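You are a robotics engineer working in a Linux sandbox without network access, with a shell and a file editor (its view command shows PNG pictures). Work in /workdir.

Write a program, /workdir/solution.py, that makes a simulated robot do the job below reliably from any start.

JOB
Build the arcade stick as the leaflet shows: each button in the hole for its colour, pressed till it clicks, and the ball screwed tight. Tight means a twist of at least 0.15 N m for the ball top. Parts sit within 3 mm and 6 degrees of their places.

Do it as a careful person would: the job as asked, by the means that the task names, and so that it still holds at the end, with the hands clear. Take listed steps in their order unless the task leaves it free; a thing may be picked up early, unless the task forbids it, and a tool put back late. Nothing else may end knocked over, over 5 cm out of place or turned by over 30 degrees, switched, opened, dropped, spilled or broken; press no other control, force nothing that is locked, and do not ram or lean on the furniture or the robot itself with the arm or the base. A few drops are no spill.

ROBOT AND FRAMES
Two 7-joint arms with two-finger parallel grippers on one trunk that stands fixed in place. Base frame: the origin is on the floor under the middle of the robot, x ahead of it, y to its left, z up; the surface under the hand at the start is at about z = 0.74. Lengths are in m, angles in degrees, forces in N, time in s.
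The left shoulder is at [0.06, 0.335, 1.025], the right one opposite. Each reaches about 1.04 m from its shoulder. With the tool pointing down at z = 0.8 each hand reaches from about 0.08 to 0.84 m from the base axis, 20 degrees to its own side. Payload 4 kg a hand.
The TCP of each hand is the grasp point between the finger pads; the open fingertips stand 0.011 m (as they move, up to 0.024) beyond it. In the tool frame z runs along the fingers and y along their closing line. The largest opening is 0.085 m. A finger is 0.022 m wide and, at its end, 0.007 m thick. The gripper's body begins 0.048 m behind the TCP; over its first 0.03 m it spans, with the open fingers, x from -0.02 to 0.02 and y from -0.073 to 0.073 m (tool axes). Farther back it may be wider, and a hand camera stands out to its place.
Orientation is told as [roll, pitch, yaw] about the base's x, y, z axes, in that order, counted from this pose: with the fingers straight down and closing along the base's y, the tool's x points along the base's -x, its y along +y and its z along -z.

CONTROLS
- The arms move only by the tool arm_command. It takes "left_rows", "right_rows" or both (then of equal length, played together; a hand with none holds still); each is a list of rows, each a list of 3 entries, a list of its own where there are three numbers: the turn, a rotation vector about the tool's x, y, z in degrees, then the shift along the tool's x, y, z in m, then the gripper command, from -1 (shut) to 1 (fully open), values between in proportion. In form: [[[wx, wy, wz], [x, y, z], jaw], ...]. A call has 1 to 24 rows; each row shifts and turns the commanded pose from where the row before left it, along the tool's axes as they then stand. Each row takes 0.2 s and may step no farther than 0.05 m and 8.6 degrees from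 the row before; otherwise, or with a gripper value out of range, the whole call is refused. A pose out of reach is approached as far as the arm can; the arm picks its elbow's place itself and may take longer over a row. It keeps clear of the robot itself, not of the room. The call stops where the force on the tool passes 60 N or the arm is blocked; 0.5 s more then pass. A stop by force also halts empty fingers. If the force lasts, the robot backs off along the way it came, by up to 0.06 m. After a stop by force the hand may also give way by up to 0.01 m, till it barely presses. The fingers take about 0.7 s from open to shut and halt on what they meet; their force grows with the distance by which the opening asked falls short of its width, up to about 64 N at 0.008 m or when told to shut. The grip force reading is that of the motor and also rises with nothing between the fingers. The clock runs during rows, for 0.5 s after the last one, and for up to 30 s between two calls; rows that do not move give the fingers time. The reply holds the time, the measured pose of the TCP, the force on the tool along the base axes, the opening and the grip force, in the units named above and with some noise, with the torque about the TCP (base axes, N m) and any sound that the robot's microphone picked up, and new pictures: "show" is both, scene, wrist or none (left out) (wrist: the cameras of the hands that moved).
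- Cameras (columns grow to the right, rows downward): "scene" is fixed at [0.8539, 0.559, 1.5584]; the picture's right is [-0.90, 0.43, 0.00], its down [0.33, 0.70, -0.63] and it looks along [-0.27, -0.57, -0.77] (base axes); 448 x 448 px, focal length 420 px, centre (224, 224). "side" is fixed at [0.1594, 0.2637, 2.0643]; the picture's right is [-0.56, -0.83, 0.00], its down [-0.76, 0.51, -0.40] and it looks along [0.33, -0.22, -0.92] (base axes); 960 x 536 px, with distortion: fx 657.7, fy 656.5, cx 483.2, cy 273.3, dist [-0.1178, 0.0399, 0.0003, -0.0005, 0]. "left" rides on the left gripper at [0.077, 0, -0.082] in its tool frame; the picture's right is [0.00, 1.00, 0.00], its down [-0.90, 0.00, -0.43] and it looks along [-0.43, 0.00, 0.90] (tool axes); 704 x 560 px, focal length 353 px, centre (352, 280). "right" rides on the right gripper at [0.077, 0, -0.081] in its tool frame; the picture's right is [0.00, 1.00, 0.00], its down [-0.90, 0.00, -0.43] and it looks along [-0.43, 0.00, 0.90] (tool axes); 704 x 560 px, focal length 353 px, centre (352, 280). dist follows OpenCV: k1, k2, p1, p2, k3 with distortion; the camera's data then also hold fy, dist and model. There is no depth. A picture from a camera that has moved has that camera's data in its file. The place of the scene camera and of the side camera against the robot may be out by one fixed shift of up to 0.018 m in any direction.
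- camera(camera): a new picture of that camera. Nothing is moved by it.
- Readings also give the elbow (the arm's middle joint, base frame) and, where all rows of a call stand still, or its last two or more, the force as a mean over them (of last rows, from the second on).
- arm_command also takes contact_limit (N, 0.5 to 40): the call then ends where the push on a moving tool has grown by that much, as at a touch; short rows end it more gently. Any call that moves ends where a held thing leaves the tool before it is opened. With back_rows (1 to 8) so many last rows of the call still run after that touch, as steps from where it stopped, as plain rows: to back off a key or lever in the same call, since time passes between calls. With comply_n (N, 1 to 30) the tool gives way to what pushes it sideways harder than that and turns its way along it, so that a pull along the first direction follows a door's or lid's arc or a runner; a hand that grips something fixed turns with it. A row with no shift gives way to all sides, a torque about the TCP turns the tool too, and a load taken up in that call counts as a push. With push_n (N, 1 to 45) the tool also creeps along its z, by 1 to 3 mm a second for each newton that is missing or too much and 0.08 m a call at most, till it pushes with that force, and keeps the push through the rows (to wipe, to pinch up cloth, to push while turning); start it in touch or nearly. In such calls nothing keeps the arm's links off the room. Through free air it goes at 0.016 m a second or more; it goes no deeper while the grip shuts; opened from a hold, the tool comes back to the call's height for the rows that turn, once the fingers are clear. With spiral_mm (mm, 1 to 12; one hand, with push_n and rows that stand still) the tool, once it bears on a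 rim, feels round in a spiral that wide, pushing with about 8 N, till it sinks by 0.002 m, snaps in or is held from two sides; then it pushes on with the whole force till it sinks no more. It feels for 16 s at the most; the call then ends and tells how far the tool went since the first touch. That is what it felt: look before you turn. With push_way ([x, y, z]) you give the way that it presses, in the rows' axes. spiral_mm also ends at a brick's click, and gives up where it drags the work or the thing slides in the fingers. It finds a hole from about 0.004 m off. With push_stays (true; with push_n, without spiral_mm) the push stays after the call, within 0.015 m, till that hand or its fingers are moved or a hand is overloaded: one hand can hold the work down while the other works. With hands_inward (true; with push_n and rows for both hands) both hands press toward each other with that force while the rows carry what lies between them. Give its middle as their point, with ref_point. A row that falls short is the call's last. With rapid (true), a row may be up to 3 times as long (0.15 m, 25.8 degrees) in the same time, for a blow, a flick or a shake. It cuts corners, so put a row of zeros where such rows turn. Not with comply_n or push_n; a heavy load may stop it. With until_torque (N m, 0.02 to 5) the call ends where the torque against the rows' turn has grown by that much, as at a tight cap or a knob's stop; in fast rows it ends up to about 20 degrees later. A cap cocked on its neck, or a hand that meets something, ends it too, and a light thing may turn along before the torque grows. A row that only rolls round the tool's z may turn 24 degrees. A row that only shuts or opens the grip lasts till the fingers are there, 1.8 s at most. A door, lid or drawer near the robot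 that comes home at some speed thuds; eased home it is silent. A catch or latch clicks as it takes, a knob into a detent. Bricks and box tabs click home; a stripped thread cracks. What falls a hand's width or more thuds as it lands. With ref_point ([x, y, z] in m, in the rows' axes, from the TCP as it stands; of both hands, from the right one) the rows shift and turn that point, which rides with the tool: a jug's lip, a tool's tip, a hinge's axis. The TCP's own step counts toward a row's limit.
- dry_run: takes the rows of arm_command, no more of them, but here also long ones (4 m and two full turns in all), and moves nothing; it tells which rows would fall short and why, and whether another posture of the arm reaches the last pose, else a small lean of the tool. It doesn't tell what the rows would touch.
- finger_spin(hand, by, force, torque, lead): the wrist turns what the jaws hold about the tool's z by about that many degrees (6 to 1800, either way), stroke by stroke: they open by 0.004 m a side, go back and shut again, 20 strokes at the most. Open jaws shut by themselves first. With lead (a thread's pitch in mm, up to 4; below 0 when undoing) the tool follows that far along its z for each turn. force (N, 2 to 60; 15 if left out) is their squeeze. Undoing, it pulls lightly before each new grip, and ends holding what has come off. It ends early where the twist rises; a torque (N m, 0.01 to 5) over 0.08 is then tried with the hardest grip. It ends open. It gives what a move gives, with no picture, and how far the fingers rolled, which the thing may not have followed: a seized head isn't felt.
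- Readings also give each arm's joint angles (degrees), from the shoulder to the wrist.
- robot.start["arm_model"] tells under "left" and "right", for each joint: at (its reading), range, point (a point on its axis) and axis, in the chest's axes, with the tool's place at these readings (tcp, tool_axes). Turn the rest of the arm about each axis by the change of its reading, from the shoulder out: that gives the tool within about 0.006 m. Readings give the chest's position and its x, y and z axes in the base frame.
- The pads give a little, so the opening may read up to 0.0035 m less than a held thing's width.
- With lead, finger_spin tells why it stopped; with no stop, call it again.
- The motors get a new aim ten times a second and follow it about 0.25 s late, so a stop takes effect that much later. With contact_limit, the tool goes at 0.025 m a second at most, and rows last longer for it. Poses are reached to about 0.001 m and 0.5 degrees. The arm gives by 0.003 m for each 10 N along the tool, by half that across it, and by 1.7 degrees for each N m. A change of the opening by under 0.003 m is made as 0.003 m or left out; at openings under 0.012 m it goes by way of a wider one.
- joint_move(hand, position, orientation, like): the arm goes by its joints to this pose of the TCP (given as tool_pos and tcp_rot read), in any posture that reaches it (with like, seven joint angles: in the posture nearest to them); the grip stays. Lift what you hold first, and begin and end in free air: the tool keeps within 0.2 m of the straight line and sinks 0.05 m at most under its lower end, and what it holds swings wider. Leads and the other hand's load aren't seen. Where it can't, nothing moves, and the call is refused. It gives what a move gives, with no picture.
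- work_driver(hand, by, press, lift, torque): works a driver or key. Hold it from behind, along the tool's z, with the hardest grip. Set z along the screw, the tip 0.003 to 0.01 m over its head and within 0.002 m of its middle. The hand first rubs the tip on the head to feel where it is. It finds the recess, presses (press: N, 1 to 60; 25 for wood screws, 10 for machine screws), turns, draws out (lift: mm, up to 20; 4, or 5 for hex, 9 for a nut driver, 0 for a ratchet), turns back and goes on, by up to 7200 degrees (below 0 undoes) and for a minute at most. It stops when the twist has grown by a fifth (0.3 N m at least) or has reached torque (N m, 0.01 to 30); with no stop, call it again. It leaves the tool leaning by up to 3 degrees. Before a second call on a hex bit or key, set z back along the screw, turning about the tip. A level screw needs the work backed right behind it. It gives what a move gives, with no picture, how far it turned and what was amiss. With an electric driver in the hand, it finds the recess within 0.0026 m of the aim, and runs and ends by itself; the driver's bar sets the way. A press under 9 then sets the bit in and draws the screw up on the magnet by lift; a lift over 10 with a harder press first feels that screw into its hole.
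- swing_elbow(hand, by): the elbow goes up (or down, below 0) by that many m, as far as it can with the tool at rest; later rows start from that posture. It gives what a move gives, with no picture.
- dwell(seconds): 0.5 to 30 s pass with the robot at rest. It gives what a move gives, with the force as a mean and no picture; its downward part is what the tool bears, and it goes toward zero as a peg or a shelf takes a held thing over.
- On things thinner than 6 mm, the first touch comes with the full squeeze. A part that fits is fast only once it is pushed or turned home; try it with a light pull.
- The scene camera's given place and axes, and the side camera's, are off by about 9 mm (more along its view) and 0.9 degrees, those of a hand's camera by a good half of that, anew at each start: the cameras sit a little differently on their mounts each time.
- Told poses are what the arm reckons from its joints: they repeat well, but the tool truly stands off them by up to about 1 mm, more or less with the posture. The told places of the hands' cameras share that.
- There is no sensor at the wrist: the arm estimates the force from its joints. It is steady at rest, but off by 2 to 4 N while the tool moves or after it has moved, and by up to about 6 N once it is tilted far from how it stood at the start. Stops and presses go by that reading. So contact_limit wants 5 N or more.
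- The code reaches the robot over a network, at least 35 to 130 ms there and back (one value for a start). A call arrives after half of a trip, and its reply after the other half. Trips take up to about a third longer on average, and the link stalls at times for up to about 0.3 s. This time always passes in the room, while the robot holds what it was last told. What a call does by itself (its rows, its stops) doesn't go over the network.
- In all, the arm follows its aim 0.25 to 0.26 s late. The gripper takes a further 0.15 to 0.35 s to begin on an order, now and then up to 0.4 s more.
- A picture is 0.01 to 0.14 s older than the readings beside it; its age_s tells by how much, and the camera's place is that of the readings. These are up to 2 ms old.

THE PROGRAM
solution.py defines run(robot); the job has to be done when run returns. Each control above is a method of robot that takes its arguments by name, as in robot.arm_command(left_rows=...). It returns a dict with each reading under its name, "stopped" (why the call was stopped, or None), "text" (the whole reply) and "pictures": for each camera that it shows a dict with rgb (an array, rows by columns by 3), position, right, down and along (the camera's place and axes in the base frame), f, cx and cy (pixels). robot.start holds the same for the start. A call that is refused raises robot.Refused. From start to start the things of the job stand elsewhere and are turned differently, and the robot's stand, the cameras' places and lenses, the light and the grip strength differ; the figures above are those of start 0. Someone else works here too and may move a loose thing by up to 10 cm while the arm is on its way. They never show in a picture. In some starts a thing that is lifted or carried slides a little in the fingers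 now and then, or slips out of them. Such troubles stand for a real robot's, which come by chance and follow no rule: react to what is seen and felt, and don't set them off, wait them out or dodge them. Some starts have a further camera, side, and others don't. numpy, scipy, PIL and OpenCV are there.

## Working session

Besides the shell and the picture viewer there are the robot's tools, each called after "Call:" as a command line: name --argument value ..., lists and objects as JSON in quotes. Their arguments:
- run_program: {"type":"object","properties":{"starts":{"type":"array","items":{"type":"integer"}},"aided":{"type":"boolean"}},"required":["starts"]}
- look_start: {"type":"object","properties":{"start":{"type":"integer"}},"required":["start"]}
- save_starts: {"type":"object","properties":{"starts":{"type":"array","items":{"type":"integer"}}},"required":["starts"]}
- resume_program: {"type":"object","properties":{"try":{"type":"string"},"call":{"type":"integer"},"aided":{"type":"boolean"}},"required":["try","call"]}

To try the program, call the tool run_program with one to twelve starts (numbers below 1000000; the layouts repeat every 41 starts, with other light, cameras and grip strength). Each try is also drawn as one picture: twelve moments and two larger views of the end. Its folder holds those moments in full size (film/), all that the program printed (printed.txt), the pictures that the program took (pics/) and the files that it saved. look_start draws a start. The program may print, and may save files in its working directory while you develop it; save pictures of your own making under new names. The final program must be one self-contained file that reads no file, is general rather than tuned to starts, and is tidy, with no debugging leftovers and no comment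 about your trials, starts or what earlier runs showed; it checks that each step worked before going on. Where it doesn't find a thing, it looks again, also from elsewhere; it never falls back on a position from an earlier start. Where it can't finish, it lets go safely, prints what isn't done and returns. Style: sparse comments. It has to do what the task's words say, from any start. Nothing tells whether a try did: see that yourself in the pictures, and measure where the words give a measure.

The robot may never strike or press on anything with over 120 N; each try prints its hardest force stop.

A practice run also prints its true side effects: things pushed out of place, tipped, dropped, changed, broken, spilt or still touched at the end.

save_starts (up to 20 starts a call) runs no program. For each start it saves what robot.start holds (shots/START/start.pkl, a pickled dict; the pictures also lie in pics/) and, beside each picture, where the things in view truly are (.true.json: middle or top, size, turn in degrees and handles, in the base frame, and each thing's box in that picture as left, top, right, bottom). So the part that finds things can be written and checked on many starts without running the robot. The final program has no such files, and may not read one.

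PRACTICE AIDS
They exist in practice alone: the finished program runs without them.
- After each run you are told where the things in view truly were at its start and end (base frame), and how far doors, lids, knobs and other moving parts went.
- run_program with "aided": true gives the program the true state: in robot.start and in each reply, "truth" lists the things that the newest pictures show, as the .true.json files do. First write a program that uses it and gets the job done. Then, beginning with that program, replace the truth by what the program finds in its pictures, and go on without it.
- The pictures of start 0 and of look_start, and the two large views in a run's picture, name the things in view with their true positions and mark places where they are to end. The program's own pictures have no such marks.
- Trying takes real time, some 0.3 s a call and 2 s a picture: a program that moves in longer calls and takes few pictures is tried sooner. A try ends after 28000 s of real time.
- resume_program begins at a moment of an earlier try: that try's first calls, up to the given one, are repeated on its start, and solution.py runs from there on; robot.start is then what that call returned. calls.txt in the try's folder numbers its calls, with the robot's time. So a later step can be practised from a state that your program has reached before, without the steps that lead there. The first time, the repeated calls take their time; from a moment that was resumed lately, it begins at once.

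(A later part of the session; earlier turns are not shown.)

Call:
run_program --starts '[22,23,24,25,26,27,28,29,30,31,32,33]'

```text
start 22: the program ran to its end; ended at 1224 s after 598 calls; force stops 0; side effects: as ball on the floor; picture: runs/023_start22/film.png
truly, at the start (base frame, m): arcade stick middle [0.652, 0.121, 0.785], turned -8.0 degrees; shaft sleeve middle [0.67, 0.459, 0.757], turned 94.0 degrees; dust washer middle [0.674, 0.399, 0.757], turned 94.0 degrees; arcade button middle [0.665, -0.255, 0.758], turned 90.0 degrees; arcade button middle [0.6, -0.125, 0.758], turned 90.0 degrees; arcade button middle [0.736, -0.141, 0.758], turned 175.0 degrees; arcade button middle [0.725, -0.264, 0.758], turned -18.0 degrees; arcade button middle [0.6, -0.255, 0.758], turned 90.0 degrees; arcade button middle [0.601, -0.204, 0.758], turned -90.0 degrees; arcade button middle [0.665, -0.125, 0.758], turned 90.0 degrees; arcade button middle [0.748, -0.199, 0.758], turned -41.0 degrees; small arcade button middle [0.59, 0.456, 0.758], turned 94.0 degrees; small arcade button middle [0.691, 0.337, 0.758], turned 133.0 degrees; ball top middle [0.627, 0.317, 0.76], turned 58.0 degrees; bottom letter boxes door middle [0.597, -0.506, 1.07], turned to 0.0 degrees (shut 0.0, open 105.0); lever parts tray middle [0.634, 0.401, 0.75], turned -86.0 degrees
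truly, at the end (base frame, m): arcade stick middle [0.652, 0.121, 0.785], turned -8.0 degrees; shaft sleeve middle [0.564, 0.122, 0.808], turned 66.0 degrees; dust washer middle [0.565, 0.122, 0.796], turned 72.0 degrees; arcade button middle [0.665, -0.255, 0.758], turned 90.0 degrees; arcade button middle [0.6, -0.125, 0.758], turned 90.0 degrees; arcade button middle [0.736, -0.141, 0.758], turned 175.0 degrees; arcade button middle [0.725, -0.264, 0.758], turned -18.0 degrees; arcade button middle [0.6, -0.255, 0.758], turned 90.0 degrees; arcade button middle [0.601, -0.204, 0.758], turned -90.0 degrees; arcade button middle [0.665, -0.125, 0.758], turned 90.0 degrees; arcade button middle [0.748, -0.199, 0.758], turned -41.0 degrees; small arcade button middle [0.346, 0.174, 0.753], turned -91.0 degrees; small arcade button middle [0.691, 0.338, 0.758], turned 133.0 degrees; ball top middle [0.544, -0.408, 0.017], turned -147.0 degrees; bottom letter boxes door middle [0.597, -0.506, 1.07], turned to 0.0 degrees (shut 0.0, open 105.0); network plug middle [0.616, -0.338, 0.746], turned 90.0 degrees
truly, parts that move: bottom letter boxes door turns from 0 (shut) to 105 (open) degrees: 0 at the start, 0 to 0 on the way, 0 at the end
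The white small button in hole 9: dropped on purpose.
The white small button in hole 9: it is no longer where it was.
The white small button in hole 9: it is no longer where it was.
The white small button in hole 9: it is no longer where it was.
The white small button in hole 9: it is no longer where it was.
The white small button in hole 9: it is no longer where it was.
The white small button in hole 9: it is no longer where it was.
The red ball top: dropped on purpose.
The red ball top: it did not go in.
The red ball top: it did not go in.
The red ball top: it is not between the fingers.
The red ball top: it is not seen in its place.
The red ball top: it is not between the fingers.
The red ball top: it is not seen in its place.

start 23: the program ran to its end; ended at 941 s after 557 calls; force stops 3, the hardest at 76 N; side effects: none; picture: runs/023_start23/film.png
truly, at the start (base frame, m): arcade stick middle [0.651, 0.038, 0.785], turned 9.0 degrees; shaft sleeve middle [0.695, 0.355, 0.757], turned 90.0 degrees; dust washer middle [0.695, 0.295, 0.757], turned 90.0 degrees; arcade button middle [0.657, -0.356, 0.758], turned 16.0 degrees; arcade button middle [0.608, -0.203, 0.758], turned -33.0 degrees; arcade button middle [0.73, -0.225, 0.758], turned 90.0 degrees; arcade button middle [0.6, -0.29, 0.758], turned 90.0 degrees; arcade button middle [0.6, -0.355, 0.758], turned 90.0 degrees; arcade button middle [0.718, -0.344, 0.758], turned 156.0 degrees; arcade button middle [0.674, -0.242, 0.758], turned -172.0 degrees; arcade button middle [0.73, -0.29, 0.758], turned 90.0 degrees; small arcade button middle [0.615, 0.358, 0.758], turned 90.0 degrees; small arcade button middle [0.63, 0.292, 0.758], turned -75.0 degrees; ball top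 middle [0.727, 0.238, 0.76], turned 27.0 degrees; lever parts tray middle [0.655, 0.3, 0.75], turned -90.0 degrees; bottom letter boxes door middle [0.597, -0.606, 1.07], turned to 0.0 degrees (shut 0.0, open 105.0)
truly, at the end (base frame, m): arcade stick middle [0.651, 0.038, 0.785], turned 9.0 degrees; shaft sleeve middle [0.694, 0.356, 0.757], turned 94.0 degrees; dust washer middle [0.693, 0.295, 0.757], turned 96.0 degrees; arcade button middle [0.647, 0.042, 0.791], turned 23.0 degrees; arcade button middle [0.677, 0.061, 0.791], turned 16.0 degrees; arcade button middle [0.73, -0.225, 0.758], turned 90.0 degrees; arcade button middle [0.6, -0.29, 0.758], turned 90.0 degrees; arcade button middle [0.6, -0.355, 0.758], turned 90.0 degrees; arcade button middle [0.718, -0.344, 0.758], turned 156.0 degrees; arcade button middle [0.674, -0.242, 0.758], turned -172.0 degrees; arcade button middle [0.73, -0.29, 0.758], turned 90.0 degrees; small arcade button middle [0.725, 0.188, 0.753], turned 176.0 degrees; small arcade button middle [0.562, 0.099, 0.791], turned -106.0 degrees; ball top middle [0.727, 0.238, 0.76], turned 27.0 degrees; bottom letter boxes door middle [0.597, -0.606, 1.07], turned to 0.0 degrees (shut 0.0, open 105.0); network plug middle [0.616, -0.438, 0.746], turned 90.0 degrees
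truly, parts that move: bottom letter boxes door turns from 0 (shut) to 105 (open) degrees: 0 at the start, 0 to 0 on the way, 0 at the end
The white small button in hole 9: dropped on purpose.
The white small button in hole 9: it is no longer where it was.
The white small button in hole 9: the left arm was stopped: stopped in row 2 (left hand): the force on the tool passed its limit at 76 N (the readings are from after the stop); the commanded pose is now the measured one.
The white small button in hole 9: the left arm was stopped: stopped in row 2 (left hand): the force on the tool passed its limit at 72 N (the readings are from after the stop); the commanded pose is now the measured one.
The white small button in hole 9: the left arm fell short.
The white small button in hole 9: the right arm was stopped: stopped in row 8 (left hand): the arm was blocked (hand on the other arm); the commanded pose is now the measured one.
The white small button in hole 9: the right arm was stopped: stopped in row 9 (right hand): the force on the tool passed its limit at 60 N (the readings are from after the stop); the commanded pose is now the measured one.
The orange small button in hole 10: dropped on purpose.
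The blue button in hole 1: dropped on purpose.
The yellow button in hole 2: dropped on purpose.

start 24: the program ran to its end; ended at 930 s after 510 calls; force stops 0; side effects: none; picture: runs/023_start24/film.png
truly, at the start (base frame, m): arcade stick middle [0.687, 0.015, 0.785], turned -87.0 degrees; shaft sleeve middle [0.72, 0.354, 0.757], turned 94.0 degrees; dust washer middle [0.724, 0.294, 0.757], turned 94.0 degrees; arcade button middle [0.665, -0.355, 0.758], turned 90.0 degrees; arcade button middle [0.656, -0.213, 0.758], turned 86.0 degrees; arcade button middle [0.731, -0.342, 0.758], turned 94.0 degrees; arcade button middle [0.598, -0.257, 0.758], turned 4.0 degrees; arcade button middle [0.6, -0.355, 0.758], turned 90.0 degrees; arcade button middle [0.665, -0.29, 0.758], turned 90.0 degrees; arcade button middle [0.726, -0.216, 0.758], turned 146.0 degrees; arcade button middle [0.744, -0.286, 0.758], turned -51.0 degrees; small arcade button middle [0.64, 0.351, 0.758], turned 94.0 degrees; small arcade button middle [0.727, 0.241, 0.758], turned -137.0 degrees; ball top middle [0.649, 0.301, 0.76], turned -24.0 degrees; bottom letter boxes door middle [0.597, -0.606, 1.07], turned to 0.0 degrees (shut 0.0, open 105.0); button tray middle [0.665, -0.29, 0.744], turned -90.0 degrees
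truly, at the end (base frame, m): arcade stick middle [0.687, 0.015, 0.785], turned -87.0 degrees; shaft sleeve middle [0.72, 0.354, 0.757], turned 94.0 degrees; dust washer middle [0.724, 0.292, 0.757], turned 65.0 degrees; arcade button middle [0.665, -0.355, 0.758], turned 90.0 degrees; arcade button middle [0.707, -0.013, 0.791], turned 73.0 degrees; arcade button middle [0.731, -0.342, 0.758], turned 94.0 degrees; arcade button middle [0.598, -0.257, 0.758], turned 4.0 degrees; arcade button middle [0.6, -0.355, 0.758], turned 90.0 degrees; arcade button middle [0.665, -0.29, 0.758], turned 90.0 degrees; arcade button middle [0.691, 0.019, 0.791], turned -60.0 degrees; arcade button middle [0.695, -0.151, 0.756], turned 17.0 degrees; small arcade button middle [0.758, 0.264, 0.758], turned 54.0 degrees; small arcade button middle [0.756, 0.097, 0.791], turned 141.0 degrees; ball top middle [0.648, 0.301, 0.76], turned -25.0 degrees; bottom letter boxes door middle [0.597, -0.606, 1.07], turned to 0.0 degrees (shut 0.0, open 105.0); network plug middle [0.616, -0.438, 0.746], turned 90.0 degrees
truly, parts that move: bottom letter boxes door turns from 0 (shut) to 105 (open) degrees: 0 at the start, 0 to 0 on the way, 0 at the end
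The white small button in hole 9: dropped on purpose.
The white small button in hole 9: it is no longer where it was.
The white small button in hole 9: it is no longer where it was.
The white small button in hole 9: it is no longer where it was.
The white small button in hole 9: it is no longer where it was.
The white small button in hole 9: it is no longer where it was.
The white small button in hole 9: it is no longer where it was.
The orange small button in hole 10: dropped on purpose.
The blue button in hole 1: dropped on purpose.
The yellow button in hole 2: dropped on purpose.

start 25: the program ran to its end; ended at 1026 s after 559 calls; force stops 0; side effects: none; picture: runs/023_start25/film.png
truly, at the start (base frame, m): arcade stick middle [0.7, 0.106, 0.785], turned -98.0 degrees; shaft sleeve middle [0.695, 0.455, 0.757], turned 90.0 degrees; dust washer middle [0.695, 0.395, 0.757], turned 90.0 degrees; arcade button middle [0.651, -0.257, 0.758], turned -171.0 degrees; arcade button middle [0.635, -0.116, 0.758], turned 123.0 degrees; arcade button middle [0.74, -0.106, 0.758], turned -70.0 degrees; arcade button middle [0.748, -0.242, 0.758], turned 18.0 degrees; arcade button middle [0.6, -0.255, 0.758], turned 90.0 degrees; arcade button middle [0.665, -0.19, 0.758], turned 90.0 degrees; arcade button middle [0.6, -0.173, 0.758], turned 88.0 degrees; arcade button middle [0.73, -0.19, 0.758], turned 90.0 degrees; small arcade button middle [0.615, 0.458, 0.758], turned 90.0 degrees; small arcade button middle [0.615, 0.402, 0.758], turned 90.0 degrees; ball top middle [0.727, 0.316, 0.761], turned -40.0 degrees; bottom letter boxes door middle [0.597, -0.506, 1.07], turned to 0.0 degrees (shut 0.0, open 105.0); lever parts tray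 middle [0.655, 0.4, 0.75], turned -90.0 degrees
truly, at the end (base frame, m): arcade stick middle [0.7, 0.106, 0.785], turned -98.0 degrees; shaft sleeve middle [0.7, 0.194, 0.808], turned 67.0 degrees; dust washer middle [0.701, 0.195, 0.796], turned 72.0 degrees; arcade button middle [0.651, -0.257, 0.758], turned -171.0 degrees; arcade button middle [0.635, -0.116, 0.758], turned 123.0 degrees; arcade button middle [0.74, -0.106, 0.758], turned -70.0 degrees; arcade button middle [0.739, 0.121, 0.811], turned -84.0 degrees; arcade button middle [0.6, -0.255, 0.758], turned 90.0 degrees; arcade button middle [0.68, 0.193, 0.812], turned 93.0 degrees; arcade button middle [0.6, -0.173, 0.758], turned 88.0 degrees; arcade button middle [0.73, -0.19, 0.758], turned 90.0 degrees; small arcade button middle [0.657, 0.378, 0.757], turned -176.0 degrees; small arcade button middle [0.617, 0.4, 0.758], turned 91.0 degrees; ball top middle [0.826, 0.116, 0.757], turned -79.0 degrees; bottom letter boxes door middle [0.597, -0.506, 1.07], turned to 0.0 degrees (shut 0.0, open 105.0); network plug middle [0.616, -0.338, 0.746], turned 90.0 degrees
truly, parts that move: bottom letter boxes door turns from 0 (shut) to 105 (open) degrees: 0 at the start, 0 to 0 on the way, 0 at the end
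The white small button in hole 9: dropped on purpose.
The white small button in hole 9: it is no longer where it was.
The white small button in hole 9: it is no longer where it was.
The white small button in hole 9: it is no longer where it was.
The white small button in hole 9: it is no longer where it was.
The white small button in hole 9: it is no longer where it was.
The white small button in hole 9: it is no longer where it was.
The red ball top: dropped on purpose.
The red ball top: it is not between the fingers.
The red ball top: it is not seen in its place.
The red ball top: it is not between the fingers.
The red ball top: it is not seen in its place.
The red ball top: it is not between the fingers.
The red ball top: it is not seen in its place.

start 26: the program ran to its end; ended at 1220 s after 591 calls; force stops 0; side effects: none; picture: runs/023_start26/film.png
truly, at the start (base frame, m): arcade stick middle [0.759, 0.005, 0.785], turned -80.0 degrees; shaft sleeve middle [0.745, 0.355, 0.757], turned 90.0 degrees; dust washer middle [0.745, 0.295, 0.757], turned 90.0 degrees; arcade button middle [0.745, -0.358, 0.758], turned -23.0 degrees; arcade button middle [0.65, -0.225, 0.758], turned 90.0 degrees; arcade button middle [0.801, -0.218, 0.758], turned -58.0 degrees; arcade button middle [0.65, -0.29, 0.758], turned 90.0 degrees; arcade button middle [0.65, -0.355, 0.758], turned 90.0 degrees; arcade button middle [0.715, -0.29, 0.758], turned 90.0 degrees; arcade button middle [0.715, -0.225, 0.758], turned 90.0 degrees; arcade button middle [0.78, -0.29, 0.758], turned 90.0 degrees; small arcade button middle [0.665, 0.358, 0.758], turned 90.0 degrees; small arcade button middle [0.714, 0.229, 0.758], turned 102.0 degrees;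 ball top middle [0.662, 0.243, 0.76], turned -88.0 degrees; bottom letter boxes door middle [0.647, -0.606, 1.07], turned to 0.0 degrees (shut 0.0, open 105.0); network plug middle [0.666, -0.438, 0.746], turned 90.0 degrees
truly, at the end (base frame, m): arcade stick middle [0.759, 0.005, 0.785], turned -80.0 degrees; shaft sleeve middle [0.745, 0.355, 0.757], turned 90.0 degrees; dust washer middle [0.745, 0.295, 0.757], turned 90.0 degrees; arcade button middle [0.762, 0.009, 0.791], turned 4.0 degrees; arcade button middle [0.782, -0.021, 0.791], turned 80.0 degrees; arcade button middle [0.801, -0.218, 0.758], turned -58.0 degrees; arcade button middle [0.65, -0.29, 0.758], turned 90.0 degrees; arcade button middle [0.65, -0.355, 0.758], turned 90.0 degrees; arcade button middle [0.715, -0.29, 0.758], turned 90.0 degrees; arcade button middle [0.749, -0.189, 0.761], turned 22.0 degrees; arcade button middle [0.78, -0.29, 0.758], turned 90.0 degrees; small arcade button middle [0.796, 0.177, 0.753], turned 35.0 degrees; small arcade button middle [0.819, 0.094, 0.791], turned 29.0 degrees; ball top middle [0.662, 0.243, 0.76], turned -88.0 degrees; bottom letter boxes door middle [0.647, -0.606, 1.07], turned to 0.0 degrees (shut 0.0, open 105.0); network plug middle [0.666, -0.438, 0.746], turned 90.0 degrees
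truly, parts that move: bottom letter boxes door turns from 0 (shut) to 105 (open) degrees: 0 at the start, 0 to 0 on the way, 0 at the end
The white small button in hole 9: it is no longer where it was.
The white small button in hole 9: dropped on purpose.
The white small button in hole 9: it is no longer where it was.
The white small button in hole 9: it is no longer where it was.
The white small button in hole 9: it is no longer where it was.
The white small button in hole 9: it is no longer where it was.
The white small button in hole 9: it is no longer where it was.
The orange small button in hole 10: dropped on purpose.
The blue button in hole 1: dropped on purpose.
The yellow button in hole 2: dropped on purpose.

start 27: the program ran to its end; ended at 1003 s after 597 calls; force stops 0; side effects: none; picture: runs/023_start27/film.png
truly, at the start (base frame, m): arcade stick middle [0.608, 0.11, 0.785], turned 178.0 degrees; shaft sleeve middle [0.645, 0.455, 0.757], turned 90.0 degrees; dust washer middle [0.645, 0.395, 0.757], turned 90.0 degrees; arcade button middle [0.692, -0.264, 0.758], turned 41.0 degrees; arcade button middle [0.561, -0.109, 0.758], turned 63.0 degrees; arcade button middle [0.68, -0.125, 0.758], turned 90.0 degrees; arcade button middle [0.55, -0.19, 0.758], turned 90.0 degrees; arcade button middle [0.55, -0.255, 0.758], turned 90.0 degrees; arcade button middle [0.629, -0.256, 0.758], turned -161.0 degrees; arcade button middle [0.633, -0.109, 0.758], turned -88.0 degrees; arcade button middle [0.68, -0.19, 0.758], turned 90.0 degrees; small arcade button middle [0.565, 0.458, 0.758], turned 90.0 degrees; small arcade button middle [0.565, 0.402, 0.758], turned 90.0 degrees; ball top middle [0.658, 0.321, 0.76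], turned -50.0 degrees; bottom letter boxes door middle [0.547, -0.506, 1.07], turned to 0.0 degrees (shut 0.0, open 105.0); button tray middle [0.615, -0.19, 0.744], turned -90.0 degrees
truly, at the end (base frame, m): arcade stick middle [0.608, 0.11, 0.785], turned 178.0 degrees; shaft sleeve middle [0.697, 0.119, 0.808], turned 68.0 degrees; dust washer middle [0.674, 0.28, 0.741], turned 83.0 degrees; arcade button middle [0.692, -0.264, 0.758], turned 41.0 degrees; arcade button middle [0.561, -0.109, 0.758], turned 63.0 degrees; arcade button middle [0.68, -0.125, 0.758], turned 90.0 degrees; arcade button middle [0.55, -0.19, 0.758], turned 90.0 degrees; arcade button middle [0.55, -0.255, 0.758], turned 90.0 degrees; arcade button middle [0.629, -0.256, 0.758], turned -161.0 degrees; arcade button middle [0.633, -0.109, 0.758], turned -88.0 degrees; arcade button middle [0.68, -0.19, 0.758], turned 90.0 degrees; small arcade button middle [0.387, -0.164, 0.753], turned 107.0 degrees; small arcade button middle [0.684, 0.034, 0.791], turned 69.0 degrees; ball top middle [0.659, 0.328, 0.76], turned -47.0 degrees; bottom letter boxes door middle [0.547, -0.506, 1.07], turned to 0.0 degrees (shut 0.0, open 105.0); network plug middle [0.566, -0.338, 0.746], turned 90.0 degrees
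truly, parts that move: bottom letter boxes door turns from 0 (shut) to 105 (open) degrees: 0 at the start, 0 to 0 on the way, 0 at the end
The white small button in hole 9: dropped on purpose.
The white small button in hole 9: it is no longer where it was.
The white small button in hole 9: it is no longer where it was.
The white small button in hole 9: it is no longer where it was.
The white small button in hole 9: it is no longer where it was.
The white small button in hole 9: the right arm was stopped: stopped in row 11 (right hand): the arm was blocked; the commanded pose is now the measured one.
The white small button in hole 9: the right arm was stopped: stopped in row 11 (right hand): the arm was blocked (upper arm on something outside); the commanded pose is now the measured one.
The orange small button in hole 10: dropped on purpose.
The black dust washer: dropped on purpose.
The black dust washer: the fingers met something.
The black dust washer: the fingers met something.
The black dust washer: the fingers met something.
The black dust washer: it is not between the fingers.
The black dust washer: it was not found within reach.
The black dust washer: it was not found within reach.

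start 28: the program ran to its end; ended at 853 s after 594 calls; force stops 0; side effects: none; picture: runs/023_start28/film.png
truly, at the start (base frame, m): arcade stick middle [0.675, 0.067, 0.785], turned -88.0 degrees; shaft sleeve middle [0.745, 0.405, 0.757], turned 90.0 degrees; dust washer middle [0.745, 0.345, 0.757], turned 90.0 degrees; arcade button middle [0.748, -0.316, 0.758], turned -27.0 degrees; arcade button middle [0.659, -0.159, 0.758], turned -139.0 degrees; arcade button middle [0.78, -0.175, 0.758], turned 90.0 degrees; arcade button middle [0.65, -0.24, 0.758], turned 90.0 degrees; arcade button middle [0.653, -0.314, 0.758], turned -91.0 degrees; arcade button middle [0.715, -0.24, 0.758], turned 90.0 degrees; arcade button middle [0.715, -0.175, 0.758], turned 90.0 degrees; arcade button middle [0.774, -0.262, 0.758], turned 77.0 degrees; small arcade button middle [0.665, 0.408, 0.758], turned 90.0 degrees; small arcade button middle [0.682, 0.322, 0.758], turned 163.0 degrees; ball top middle [0.741, 0.268, 0.76], turned -115.0 degrees; bottom letter boxes door middle [0.647, -0.556, 1.07], turned to 0.0 degrees (shut 0.0, open 105.0); network plug middle [0.666, -0.388, 0.746], turned 90.0 degrees
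truly, at the end (base frame, m): arcade stick middle [0.675, 0.067, 0.785], turned -88.0 degrees; shaft sleeve middle [0.745, 0.405, 0.757], turned 90.0 degrees; dust washer middle [0.745, 0.345, 0.757], turned 90.0 degrees; arcade button middle [0.748, -0.316, 0.758], turned -27.0 degrees; arcade button middle [0.659, -0.159, 0.758], turned -139.0 degrees; arcade button middle [0.78, -0.175, 0.758], turned 90.0 degrees; arcade button middle [0.667, -0.11, 0.756], turned 155.0 degrees; arcade button middle [0.653, -0.314, 0.758], turned -91.0 degrees; arcade button middle [0.715, -0.24, 0.758], turned 90.0 degrees; arcade button middle [0.715, -0.175, 0.758], turned 90.0 degrees; arcade button middle [0.774, -0.262, 0.758], turned 77.0 degrees; small arcade button middle [0.665, 0.408, 0.758], turned 90.0 degrees; small arcade button middle [0.682, 0.322, 0.758], turned 163.0 degrees; ball top middle [0.741, 0.268, 0.76], turned -115.0 degrees; bottom letter boxes door middle [0.647, -0.556, 1.07], turned to 0.0 degrees (shut 0.0, open 105.0); network plug middle [0.666, -0.388, 0.746], turned 90.0 degrees
truly, parts that move: bottom letter boxes door turns from 0 (shut) to 105 (open) degrees: 0 at the start, 0 to 0 on the way, 0 at the end
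The white small button in hole 9: the left arm fell short.
The white small button in hole 9: the left arm fell short.
The white small button in hole 9: the left arm fell short.
The white small button in hole 9: the left arm fell short.
The white small button in hole 9: the left arm fell short.
The white small button in hole 9: it is no longer where it was.
The white small button in hole 9: it is no longer where it was.
The black sleeve: the left arm fell short.
The black sleeve: the left arm fell short.
The black sleeve: the left arm fell short.
The black sleeve: the left arm fell short.
The black sleeve: the left arm fell short.
The black sleeve: the right arm fell short.
The black sleeve: the right arm fell short.
The black dust washer: the left arm fell short.
The black dust washer: the left arm fell short.
The black dust washer: the left arm fell short.
The black dust washer: the left arm fell short.
The black dust washer: the left arm fell short.
The black dust washer: the right arm fell short.
The black dust washer: the right arm fell short.
The red ball top: the left arm fell short.
The red ball top: the left arm fell short.
The red ball top: the left arm fell short.
The red ball top: the left arm fell short.
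The red ball top: the left arm fell short.
The red ball top: dropped on purpose.
The red ball top: it is no longer where it was.

start 29: the program ran to its end; ended at 563 s after 379 calls; force stops 0; side effects: none; picture: runs/023_start29/film.png
truly, at the start (base frame, m): arcade stick middle [0.656, 0.08, 0.785], turned -178.0 degrees; shaft sleeve middle [0.745, 0.405, 0.757], turned 90.0 degrees; dust washer middle [0.745, 0.345, 0.757], turned 90.0 degrees; arcade button middle [0.733, -0.224, 0.758], turned -13.0 degrees; arcade button middle [0.72, -0.294, 0.758], turned -42.0 degrees; arcade button middle [0.793, -0.152, 0.758], turned -151.0 degrees; arcade button middle [0.649, -0.222, 0.758], turned 83.0 degrees; arcade button middle [0.65, -0.305, 0.758], turned 90.0 degrees; arcade button middle [0.791, -0.21, 0.758], turned -162.0 degrees; arcade button middle [0.665, -0.15, 0.758], turned -2.0 degrees; arcade button middle [0.794, -0.272, 0.758], turned 0.0 degrees; small arcade button middle [0.665, 0.408, 0.758], turned 90.0 degrees; small arcade button middle [0.665, 0.352, 0.758], turned 90.0 degrees; ball top middle [0.686, 0.269, 0.76], turned 73.0 degrees; bottom letter boxes door middle [0.647, -0.556, 1.07], turned to 0.0 degrees (shut 0.0, open 105.0); network plug middle [0.666, -0.388, 0.746], turned 90.0 degrees
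truly, at the end (base frame, m): arcade stick middle [0.656, 0.08, 0.785], turned -178.0 degrees; shaft sleeve middle [0.743, 0.095, 0.808], turned 55.0 degrees; dust washer middle [0.742, 0.095, 0.796], turned 75.0 degrees; arcade button middle [0.733, -0.224, 0.758], turned -13.0 degrees; arcade button middle [0.72, -0.294, 0.758], turned -42.0 degrees; arcade button middle [0.793, -0.152, 0.758], turned -151.0 degrees; arcade button middle [0.649, -0.222, 0.758], turned 83.0 degrees; arcade button middle [0.65, -0.305, 0.758], turned 90.0 degrees; arcade button middle [0.791, -0.21, 0.758], turned -162.0 degrees; arcade button middle [0.665, -0.15, 0.758], turned -2.0 degrees; arcade button middle [0.794, -0.272, 0.758], turned 0.0 degrees; small arcade button middle [0.777, 0.01, 0.791], turned 16.0 degrees; small arcade button middle [0.737, 0.009, 0.791], turned 15.0 degrees; ball top middle [0.686, 0.269, 0.76], turned 72.0 degrees; bottom letter boxes door middle [0.647, -0.556, 1.07], turned to 0.0 degrees (shut 0.0, open 105.0); network plug middle [0.666, -0.388, 0.746], turned 90.0 degrees
truly, parts that move: bottom letter boxes door turns from 0 (shut) to 105 (open) degrees: 0 at the start, 0 to 0 on the way, 0 at the end
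The white small button in hole 9: dropped on purpose.
The orange small button in hole 10: dropped on purpose.
The black dust washer: dropped on purpose.

start 30: the program ran to its end; ended at 1450 s after 702 calls; force stops 1, the hardest at 78 N; side effects: none; picture: runs/023_start30/film.png
truly, at the start (base frame, m): arcade stick middle [0.61, 0.004, 0.785], turned -89.0 degrees; shaft sleeve middle [0.645, 0.355, 0.757], turned 90.0 degrees; dust washer middle [0.645, 0.295, 0.757], turned 90.0 degrees; arcade button middle [0.603, -0.302, 0.758], turned 93.0 degrees; arcade button middle [0.55, -0.225, 0.758], turned 90.0 degrees; arcade button middle [0.695, -0.218, 0.758], turned -127.0 degrees; arcade button middle [0.55, -0.29, 0.758], turned 90.0 degrees; arcade button middle [0.55, -0.355, 0.758], turned 90.0 degrees; arcade button middle [0.69, -0.285, 0.758], turned -143.0 degrees; arcade button middle [0.615, -0.225, 0.758], turned 90.0 degrees; arcade button middle [0.669, -0.348, 0.758], turned 49.0 degrees; small arcade button middle [0.565, 0.358, 0.758], turned 90.0 degrees; small arcade button middle [0.632, 0.235, 0.758], turned 160.0 degrees; ball top middle [0.563, 0.282, 0.76], turned -46.0 degrees; bottom letter boxes door middle [0.547, -0.606, 1.07], turned to 0.0 degrees (shut 0.0, open 105.0); button tray middle [0.615, -0.29, 0.744], turned -90.0 degrees
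truly, at the end (base frame, m): arcade stick middle [0.61, 0.004, 0.785], turned -89.0 degrees; shaft sleeve middle [0.598, 0.092, 0.808], turned 59.0 degrees; dust washer middle [0.598, 0.093, 0.796], turned 67.0 degrees; arcade button middle [0.603, -0.302, 0.758], turned 93.0 degrees; arcade button middle [0.55, -0.225, 0.758], turned 90.0 degrees; arcade button middle [0.695, -0.218, 0.758], turned -127.0 degrees; arcade button middle [0.551, -0.291, 0.758], turned 89.0 degrees; arcade button middle [0.55, -0.355, 0.758], turned 90.0 degrees; arcade button middle [0.69, -0.285, 0.758], turned -143.0 degrees; arcade button middle [0.615, -0.225, 0.758], turned 90.0 degrees; arcade button middle [0.669, -0.348, 0.758], turned 49.0 degrees; small arcade button middle [0.606, 0.241, 0.757], turned 168.0 degrees; small arcade button middle [0.633, 0.234, 0.758], turned 160.0 degrees; ball top middle [0.329, 0.068, 0.757], turned 159.0 degrees; bottom letter boxes door middle [0.547, -0.606, 1.07], turned to 0.0 degrees (shut 0.0, open 105.0); network plug middle [0.566, -0.438, 0.746], turned 90.0 degrees
truly, parts that move: bottom letter boxes door turns from 0 (shut) to 105 (open) degrees: 0 at the start, 0 to 0 on the way, 0 at the end
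The white small button in hole 9: dropped on purpose.
The white small button in hole 9: the fingers met something.
The white small button in hole 9: it is no longer where it was.
The white small button in hole 9: the left arm was stopped: stopped in row 2 (left hand): the force on the tool passed its limit at 78 N (the readings are from after the stop); the commanded pose is now the measured one.
The white small button in hole 9: it is no longer where it was.
The white small button in hole 9: it is no longer where it was.
The white small button in hole 9: it is no longer where it was.
The red ball top: dropped on purpose.
The red ball top: it is not between the fingers.
The red ball top: it is not seen in its place.
The red ball top: the left arm was stopped: stopped in row 7 (right hand): the arm was blocked (hand on the other arm); the commanded pose is now the measured one.
The red ball top: the left arm was stopped: stopped in row 1 (right hand): the arm was blocked (hand on the other arm); the commanded pose is now the measured one.
The red ball top: it did not go in.
The red ball top: it did not go in.

start 31: the program ran to its end; ended at 502 s after 309 calls; force stops 0; side effects: none; picture: runs/023_start31/film.png
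truly, at the start (base frame, m): arcade stick middle [0.593, -0.024, 0.785], turned 168.0 degrees; shaft sleeve middle [0.651, 0.35, 0.757], turned 84.0 degrees; dust washer middle [0.644, 0.291, 0.757], turned 84.0 degrees; arcade button middle [0.615, -0.355, 0.758], turned 90.0 degrees; arcade button middle [0.55, -0.225, 0.758], turned 90.0 degrees; arcade button middle [0.68, -0.225, 0.758], turned 90.0 degrees; arcade button middle [0.6, -0.296, 0.758], turned -16.0 degrees; arcade button middle [0.552, -0.366, 0.758], turned -15.0 degrees; arcade button middle [0.687, -0.375, 0.758], turned -12.0 degrees; arcade button middle [0.626, -0.233, 0.758], turned -38.0 degrees; arcade button middle [0.68, -0.29, 0.758], turned 90.0 degrees; small arcade button middle [0.572, 0.362, 0.758], turned 84.0 degrees; small arcade button middle [0.565, 0.307, 0.758], turned 84.0 degrees; ball top middle [0.624, 0.217, 0.76], turned -41.0 degrees; bottom letter boxes door middle [0.547, -0.606, 1.07], turned to 0.0 degrees (shut 0.0, open 105.0); button tray middle [0.615, -0.29, 0.744], turned -90.0 degrees
truly, at the end (base frame, m): arcade stick middle [0.593, -0.024, 0.785], turned 168.0 degrees; shaft sleeve middle [0.682, -0.031, 0.808], turned 12.0 degrees; dust washer middle [0.644, 0.291, 0.757], turned 84.0 degrees; arcade button middle [0.615, -0.355, 0.758], turned 90.0 degrees; arcade button middle [0.55, -0.225, 0.758], turned 90.0 degrees; arcade button middle [0.68, -0.225, 0.758], turned 90.0 degrees; arcade button middle [0.6, -0.296, 0.758], turned -16.0 degrees; arcade button middle [0.552, -0.366, 0.758], turned -15.0 degrees; arcade button middle [0.687, -0.375, 0.758], turned -12.0 degrees; arcade button middle [0.596, -0.029, 0.791], turned 50.0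 degrees; arcade button middle [0.684, -0.289, 0.758], turned 90.0 degrees; small arcade button middle [0.693, -0.122, 0.791], turned -43.0 degrees; small arcade button middle [0.551, 0.328, 0.758], turned 82.0 degrees; ball top middle [0.624, 0.217, 0.76], turned -41.0 degrees; bottom letter boxes door middle [0.547, -0.606, 1.07], turned to 0.0 degrees (shut 0.0, open 105.0); network plug middle [0.566, -0.438, 0.746], turned 90.0 degrees
truly, parts that move: bottom letter boxes door turns from 0 (shut) to 105 (open) degrees: 0 at the start, 0 to 0 on the way, 0 at the end
The white small button in hole 9: dropped on purpose.
The white small button in hole 9: it is no longer where it was.
The blue button in hole 1: dropped on purpose.
The black sleeve: dropped on purpose.

start 32: the program ran to its end; ended at 519 s after 393 calls; force stops 0; side effects: none; picture: runs/023_start32/film.png
truly, at the start (base frame, m): arcade stick middle [0.603, 0.009, 0.785], turned -146.0 degrees; shaft sleeve middle [0.645, 0.355, 0.757], turned 90.0 degrees; dust washer middle [0.645, 0.295, 0.757], turned 90.0 degrees; arcade button middle [0.637, -0.373, 0.758], turned 15.0 degrees; arcade button middle [0.55, -0.225, 0.758], turned 90.0 degrees; arcade button middle [0.661, -0.3, 0.758], turned -176.0 degrees; arcade button middle [0.55, -0.29, 0.758], turned 90.0 degrees; arcade button middle [0.572, -0.372, 0.758], turned 41.0 degrees; arcade button middle [0.67, -0.235, 0.758], turned 118.0 degrees; arcade button middle [0.615, -0.225, 0.758], turned 90.0 degrees; arcade button middle [0.691, -0.367, 0.758], turned -10.0 degrees; small arcade button middle [0.565, 0.358, 0.758], turned 90.0 degrees; small arcade button middle [0.67, 0.241, 0.758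], turned -15.0 degrees; ball top middle [0.605, 0.215, 0.761], turned 2.0 degrees; bottom letter boxes door middle [0.547, -0.606, 1.07], turned to 0.0 degrees (shut 0.0, open 105.0); network plug middle [0.566, -0.438, 0.746], turned 90.0 degrees
truly, at the end (base frame, m): arcade stick middle [0.603, 0.009, 0.785], turned -146.0 degrees; shaft sleeve middle [0.645, 0.355, 0.757], turned 90.0 degrees; dust washer middle [0.645, 0.295, 0.757], turned 90.0 degrees; arcade button middle [0.637, -0.373, 0.758], turned 15.0 degrees; arcade button middle [0.589, -0.022, 0.791], turned 75.0 degrees; arcade button middle [0.661, -0.3, 0.758], turned -176.0 degrees; arcade button middle [0.552, -0.292, 0.758], turned 89.0 degrees; arcade button middle [0.572, -0.372, 0.758], turned 41.0 degrees; arcade button middle [0.67, -0.235, 0.758], turned 118.0 degrees; arcade button middle [0.609, 0.008, 0.791], turned 92.0 degrees; arcade button middle [0.691, -0.367, 0.758], turned -10.0 degrees; small arcade button middle [0.742, 0.013, 0.791], turned 57.0 degrees; small arcade button middle [0.709, -0.009, 0.791], turned -82.0 degrees; ball top middle [0.605, 0.215, 0.761], turned 2.0 degrees; bottom letter boxes door middle [0.547, -0.606, 1.07], turned to 0.0 degrees (shut 0.0, open 105.0); network plug middle [0.566, -0.438, 0.746], turned 90.0 degrees
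truly, parts that move: bottom letter boxes door turns from 0 (shut) to 105 (open) degrees: 0 at the start, 0 to 0 on the way, 0 at the end
The white small button in hole 9: dropped on purpose.
The orange small button in hole 10: dropped on purpose.
The blue button in hole 1: dropped on purpose.
The yellow button in hole 2: dropped on purpose.

start 33: the program ran to its end; ended at 1115 s after 558 calls; force stops 0; side effects: none; picture: runs/023_start33/film.png
truly, at the start (base frame, m): arcade stick middle [0.691, 0.05, 0.785], turned -97.0 degrees; shaft sleeve middle [0.705, 0.406, 0.757], turned 88.0 degrees; dust washer middle [0.703, 0.346, 0.757], turned 88.0 degrees; arcade button middle [0.665, -0.305, 0.758], turned 90.0 degrees; arcade button middle [0.6, -0.175, 0.758], turned 90.0 degrees; arcade button middle [0.739, -0.151, 0.758], turned 171.0 degrees; arcade button middle [0.738, -0.285, 0.758], turned -91.0 degrees; arcade button middle [0.6, -0.305, 0.758], turned 90.0 degrees; arcade button middle [0.644, -0.25, 0.758], turned -45.0 degrees; arcade button middle [0.662, -0.165, 0.758], turned 13.0 degrees; arcade button middle [0.73, -0.24, 0.758], turned 90.0 degrees; small arcade button middle [0.626, 0.413, 0.758], turned 88.0 degrees; small arcade button middle [0.703, 0.27, 0.758], turned -51.0 degrees; ball top middle [0.641, 0.294, 0.76], turned 88.0 degrees; bottom letter boxes door middle [0.597, -0.556, 1.07], turned to 0.0 degrees (shut 0.0, open 105.0); network plug middle [0.616, -0.388, 0.746], turned 90.0 degrees
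truly, at the end (base frame, m): arcade stick middle [0.691, 0.05, 0.785], turned -97.0 degrees; shaft sleeve middle [0.69, 0.139, 0.808], turned 71.0 degrees; dust washer middle [0.671, 0.29, 0.745], turned 75.0 degrees; arcade button middle [0.665, -0.305, 0.758], turned 90.0 degrees; arcade button middle [0.6, -0.175, 0.758], turned 90.0 degrees; arcade button middle [0.739, -0.151, 0.758], turned 171.0 degrees; arcade button middle [0.738, -0.285, 0.758], turned -91.0 degrees; arcade button middle [0.6, -0.305, 0.758], turned 90.0 degrees; arcade button middle [0.644, -0.25, 0.758], turned -45.0 degrees; arcade button middle [0.662, -0.165, 0.758], turned 13.0 degrees; arcade button middle [0.73, -0.24, 0.758], turned 90.0 degrees; small arcade button middle [0.637, 0.322, 0.757], turned 152.0 degrees; small arcade button middle [0.774, 0.118, 0.791], turned -64.0 degrees; ball top middle [0.604, 0.313, 0.76], turned 83.0 degrees; bottom letter boxes door middle [0.597, -0.556, 1.07], turned to 0.0 degrees (shut 0.0, open 105.0); network plug middle [0.616, -0.388, 0.746], turned 90.0 degrees
truly, parts that move: bottom letter boxes door turns from 0 (shut) to 105 (open) degrees: 0 at the start, 0 to 0 on the way, 0 at the end
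The white small button in hole 9: dropped on purpose.
The white small button in hole 9: it is no longer where it was.
The white small button in hole 9: it is no longer where it was.
The white small button in hole 9: it is no longer where it was.
The white small button in hole 9: it is no longer where it was.
The white small button in hole 9: it is no longer where it was.
The white small button in hole 9: the fingers met something.
The orange small button in hole 10: dropped on purpose.
The black dust washer: dropped on purpose.
The black dust washer: it is not between the fingers.
The black dust washer: the fingers met something.
The black dust washer: it is not between the fingers.
The black dust washer: the fingers met something.
The black dust washer: the right arm fell short.
The black dust washer: the right arm fell short.
```

```bash
cd /workdir; cp -r src tmp/src_023
head -30 runs/023_start28/my_log.txt; cut -c1-420 runs/023_start28/my_calls.txt | head -24
```

```text
LOTTERY [0, 10, 11, 12] {0: 0.9548704492568925, 12: 0.4828059376130129}
TROUBLE the left arm fell short
TROUBLE the left arm fell short
TROUBLE the left arm fell short
TROUBLE the left arm fell short
TROUBLE the left arm fell short
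 look 1 case
case [0.6778 0.0680 0.7956] -86.84 1.00
 look 2 calib
 look 3 calib
 look 4 calib
 look 5 calib
calib [0.6744 0.0671 0.7950] -87.50 1.00 [-0.45 -1.87 -1.33] [ 0.32 -0.19  0.70] [ 0.0330 -0.3773  1.0164] 1.00
STEP white small button in hole 9 t 33.70 call 28 look 6
 look 6 survey
  seen 
 look 7 survey
  seen 
 look 8 survey
  seen 
 look 9 survey
  seen 
 look 10 search
  found (0.661,-0.490,0.754)133:1.14 (0.771,-0.059,0.800)36:0.90 (0.822,-0.440,0.753)128:0.90 (0.591,-0.084,0.801)37:0.87
 look 11 inspect
 look 12 inspect
 look 13 inspect
  examined [] 0.69
 look 14 inspect
 look 15 inspect
1 1.7 r [0.4674, -0.2767, 1.055] [0.0, -0.1, 0.0] e [-0.1  0.   0.2] F [1.1, 0.4, 0.6] [-0.04, 0.14, -0.04] w 0.0853 0.1 [-17.1, 17.3, -33.2, 87.3, 9.6, 78.2, 163.2] [0.1749, -0.3721, 1.4281] ['right hand out of reach, approached as far as the arm can: row 1']
2 3.1 r [0.4497, -0.34, 0.9996] [-0.1, 0.2, -29.8] e [-0.32  0.   -0.39] F [0.1, 0.6, 0.4] [-0.11, -0.03, 0.06] w 0.0853 0.1 [-21.6, 16.0, -25.6, 98.4, 7.4, 67.5, 144.2] [0.1628, -0.3771, 1.4301] []
3 7.7 l [0.5979, 0.0954, 1.0455] [-2.8, -3.9, 8.4] e [-22.61  37.53   2.19] F [-0.8, 1.2, 1.6] [-0.4, 0.05, 0.09] w 0.0853 0.1 [51.3, 65.0, 112.2, 57.9, -81.8, 117.4, -175.2] [0.311, 0.0391, 1.197] ['left hand out of reach, approached as far as the arm can: row 14 (row 14: joint 6, 7 at its end (1 is at the shoulder); short by 0.006 m and 0.0 degrees)']
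4 8.4 l [0.5984, 0.0948, 1.0456] [-2.9, -3.9, 8.4] e [-22.18  36.93   2.26] F [-1.5, 1.2, 1.3] [-0.4, -0.18, 0.04] w 0.0853 0.0 [51.3, 64.9, 112.0, 57.7, -81.8, 117.3, -175.4] [0.3108, 0.04, 1.1979] ['left hand out of reach, approached as far as the arm can: row 1 (row 1: joint 6, 7 at its end (1 is at the shoulder); short by 0.021 m and 1.0 degrees)']
5 9.2 l [0.599, 0.0939, 1.0446] [-2.9, -3.9, 8.4] e [-21.58  36.01   1.27] F [-1.1, 0.3, 1.1] [-0.1, -0.07, 0.08] w 0.0853 0.1 [51.3, 65.0, 112.0, 57.7, -81.9, 117.2, -175.6] [0.311, 0.0391, 1.197] ['left hand out of reach, approached as far as the arm can: row 1 (row 1: joint 6, 7 at its end (1 is at the shoulder); short by 0.021 m and 1.0 degrees)']
6 9.9 l [0.5989, 0.0939, 1.0446] [-2.9, -3.9, 8.4] e [-21.67  36.04   1.25] F [-1.1, 0.2, 0.9] [-0.09, -0.06, 0.09] w 0.0853 0.0 [51.3, 65.0, 112.0, 57.7, -81.9, 117.2, -175.6] [0.311, 0.0391, 1.197] ['left hand out of reach, approached as far as the arm can: row 1 (row 1: joint 6, 7 at its end (1 is at the shoulder); short by 0.02 m and 1.0 degrees)']
7 10.7 l [0.5993, 0.0929, 1.0446] [-2.8, -4.4, 8.4] e [-21.27  35.02   1.24] F [-1.8, 1.0, 0.8] [-0.25, -0.33, 0.01] w 0.0853 0.0 [51.8, 65.1, 112.2, 58.1, -81.8, 116.8, -175.5] [0.3087, 0.0372, 1.1969] ['left hand out of reach, approached as far as the arm can: row 1 (row 1: joint 6, 7 at its end (1 is at the shoulder); short by 0.02 m and 1.0 degrees)']
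8 11.4 l [0.5994, 0.092, 1.0444] [-2.7, -4.4, 8.4] e [-21.15  34.17   1.06] F [0.6, 0.7, 0.2] [-0.2, 0.11, -0.15] w 0.0853 0.1 [51.7, 65.1, 112.1, 57.8, -81.8, 116.8, -175.7] [0.3087, 0.0372, 1.1969] ['left hand out of reach, approached as far as the arm can: row 1 (row 1: joint 6, 7 at its end (1 is at the shoulder); short by 0.02 m and 1.0 degrees)']
9 12.2 l [0.6001, 0.0912, 1.0435] [-2.7, -4.4, 8.4] e [-20.39  33.37   0.15] F [-0.8, 1.2, 1.2] [-0.32, -0.12, 0.02] w 0.0853 0.0 [51.5, 65.8, 113.4, 57.8, -83.1, 117.5, -175.7] [0.3109, 0.0368, 1.192] ['left hand out of reach, approached as far as the arm can: row 1 (row 1: joint 6, 7 at its end (1 is at the shoulder); short by 0.019 m and 1.0 degrees)']
10 12.9 l [0.6001, 0.0911, 1.0434] [-2.7, -4.4, 7.9] e [-20.45  33.27   0.03] F [-0.6, 1.6, 0.9] [-0.38, -0.12, -0.02] w 0.0853 0.0 [51.5, 65.7, 113.3, 57.8, -83.1, 117.5, -175.2] [0.3109, 0.0368, 1.192] ['left hand out of reach, approached as far as the arm can: row 1 (row 1: joint 6, 7 at its end (1 is at the shoulder); short by 0.038 m and 1.0 degrees)']
11 13.7 l [0.6002, 0.0901, 1.0435] [-2.7, -4.4, 7.9] e [-20.31  32.21   0.12] F [-0.5, 1.5, 1.2] [-0.34, 0.03, 0.0] w 0.0853 0.0 [51.5, 65.7, 113.2, 57.6, -83.1, 117.4, -175.5] [0.3111, 0.037, 1.193] ['left hand out of reach, approached as far as the arm can: row 1 (row 1: joint 6, 7 at its end (1 is at the shoulder); short by 0.038 m and 2.0 degrees)']
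12 14.4 l [0.6005, 0.0891, 1.0435] [-2.7, -4.4, 7.9] e [-20.08  31.21   0.16] F [-0.5, 1.8, 0.8] [-0.42, 0.0, -0.14] w 0.0853 0.0 [51.5, 65.7, 113.1, 57.4, -83.2, 117.4, -175.7] [0.3111, 0.037, 1.193] ['left hand out of reach, approached as far as the arm can: row 1 (row 1: joint 6, 7 at its end (1 is at the shoulder); short by 0.037 m and 2.0 degrees)']
13 16.7 l [0.4499, 0.3403, 0.9983] [-0.4, 0.0, 30.0] e [-0.08  0.26 -1.74] F [0.2, 1.0, 1.6] [-0.28, 0.02, -0.04] w 0.0853 0.0 [50.1, 54.9, 110.1, 101.3, -51.5, 99.6, -149.1] [0.2942, 0.072, 1.2618] []
14 19.3 r [0.6044, 0.0269, 1.0384] [5.5, -7.8, -2.4] e [ 0.63  0.21 -1.36] F [-0.1, 0.7, 0.2] [-0.15, -0.12, -0.09] w 0.0853 0.1 [22.4, 45.7, -30.9, 44.7, 23.3, 84.3, 134.4] [0.3389, -0.2221, 1.321] []
15 20.2 r [0.6039, 0.0266, 1.0389] [5.7, -7.9, -2.4] e [ 0.13 -0.09 -0.86] F [-0.4, 0.4, 0.7] [-0.05, -0.16, -0.14] w 0.0853 0.1 [22.1, 45.4, -31.0, 45.3, 23.2, 83.8, 134.3] [0.3381, -0.2239, 1.3229] []
17 22.4 r [0.6401, 0.0945, 0.9895] [3.3, -9.4, 15.8] e [-0.17 -0.28 -0.8 ] F [0.0, -0.2, 0.9] [-0.08, -0.22, 0.03] w 0.0853 0.0 [30.6, 59.5, -31.0, 24.3, 28.0, 89.3, 153.3] [0.3741, -0.152, 1.241] []
18 23.4 r [0.6401, 0.0942, 0.9897] [3.3, -9.4, 15.8] e [-0.17 -0.58 -0.6 ] F [0.1, -0.2, 0.3] [-0.05, -0.21, 0.03] w 0.0853 0.0 [30.5, 59.4, -31.0, 24.4, 28.0, 89.2, 153.2] [0.374, -0.152, 1.2419] []
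20 25.4 r [0.6104, 0.0673, 0.9341] [4.8, -1.2, -39.8] e [ 0.23 -0.06 -0.1 ] F [1.8, 0.8, -0.4] [0.17, 0.12, 0.06] w 0.0853 0.1 [28.5, 55.7, -23.5, 41.3, 19.9, 80.7, 96.4] [0.367, -0.1701, 1.2641] []
21 26.4 r [0.6103, 0.0676, 0.9347] [4.9, -1.3, -39.7] e [0.13 0.24 0.5 ] F [1.2, 1.1, 0.0] [0.08, 0.0, 0.06] w 0.0853 0.1 [28.5, 55.6, -23.5, 41.4, 20.0, 80.6, 96.4] [0.3659, -0.17, 1.265] []
23 28.6 r [0.6579, 0.0638, 0.9432] [6.9, 7.2, -101.5] e [-0.07  0.34 -0.79] F [1.2, 0.2, 1.0] [0.02, 0.17, -0.02] w 0.0853 0.0 [29.7, 56.6, -12.8, 36.1, 11.1, 78.1, 40.9] [0.3669, -0.1608, 1.2579] []
24 29.5 r [0.6582, 0.0636, 0.9438] [7.0, 7.2, -101.3] e [ 0.23  0.14 -0.19] F [0.9, -0.4, 1.1] [0.1, 0.1, -0.05] w 0.0853 0.1 [29.6, 56.5, -12.8, 36.2, 11.2, 78.0, 41.1] [0.3671, -0.1619, 1.2581] []
26 32.8 r [0.6586, 0.0114, 0.9234] [2.0, -4.8, 5.0] e [ 0.61 -0.19 -0.33] F [-0.4, -0.6, 1.2] [0.2, 0.09, 0.04] w 0.0853 0.0 [21.4, 58.5, -29.4, 38.7, 25.8, 81.6, 145.7] [0.3948, -0.2048, 1.2471] []
27 33.7 r [0.6586, 0.0118, 0.9236] [2.0, -4.8, 4.8] e [ 0.61  0.21 -0.13] F [-0.3, -0.5, 1.3] [0.2, 0.09, 0.04] w 0.0853 0.1 [21.5, 58.5, -29.3, 38.6, 25.8, 81.7, 145.5] [0.3948, -0.2048, 1.2471] []
29 37.2 r [0.6209, -0.2759, 0.9343] [-0.1, 0.1, -14.2] e [ 0.5   1.24 -0.69] F [0.2, 0.3, 0.3] [-0.05, -0.2, 0.03] w 0.0853 0.1 [-9.0, 42.9, -29.0, 69.2, 20.2, 72.8, 146.5] [0.3399, -0.3808, 1.335] []
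```

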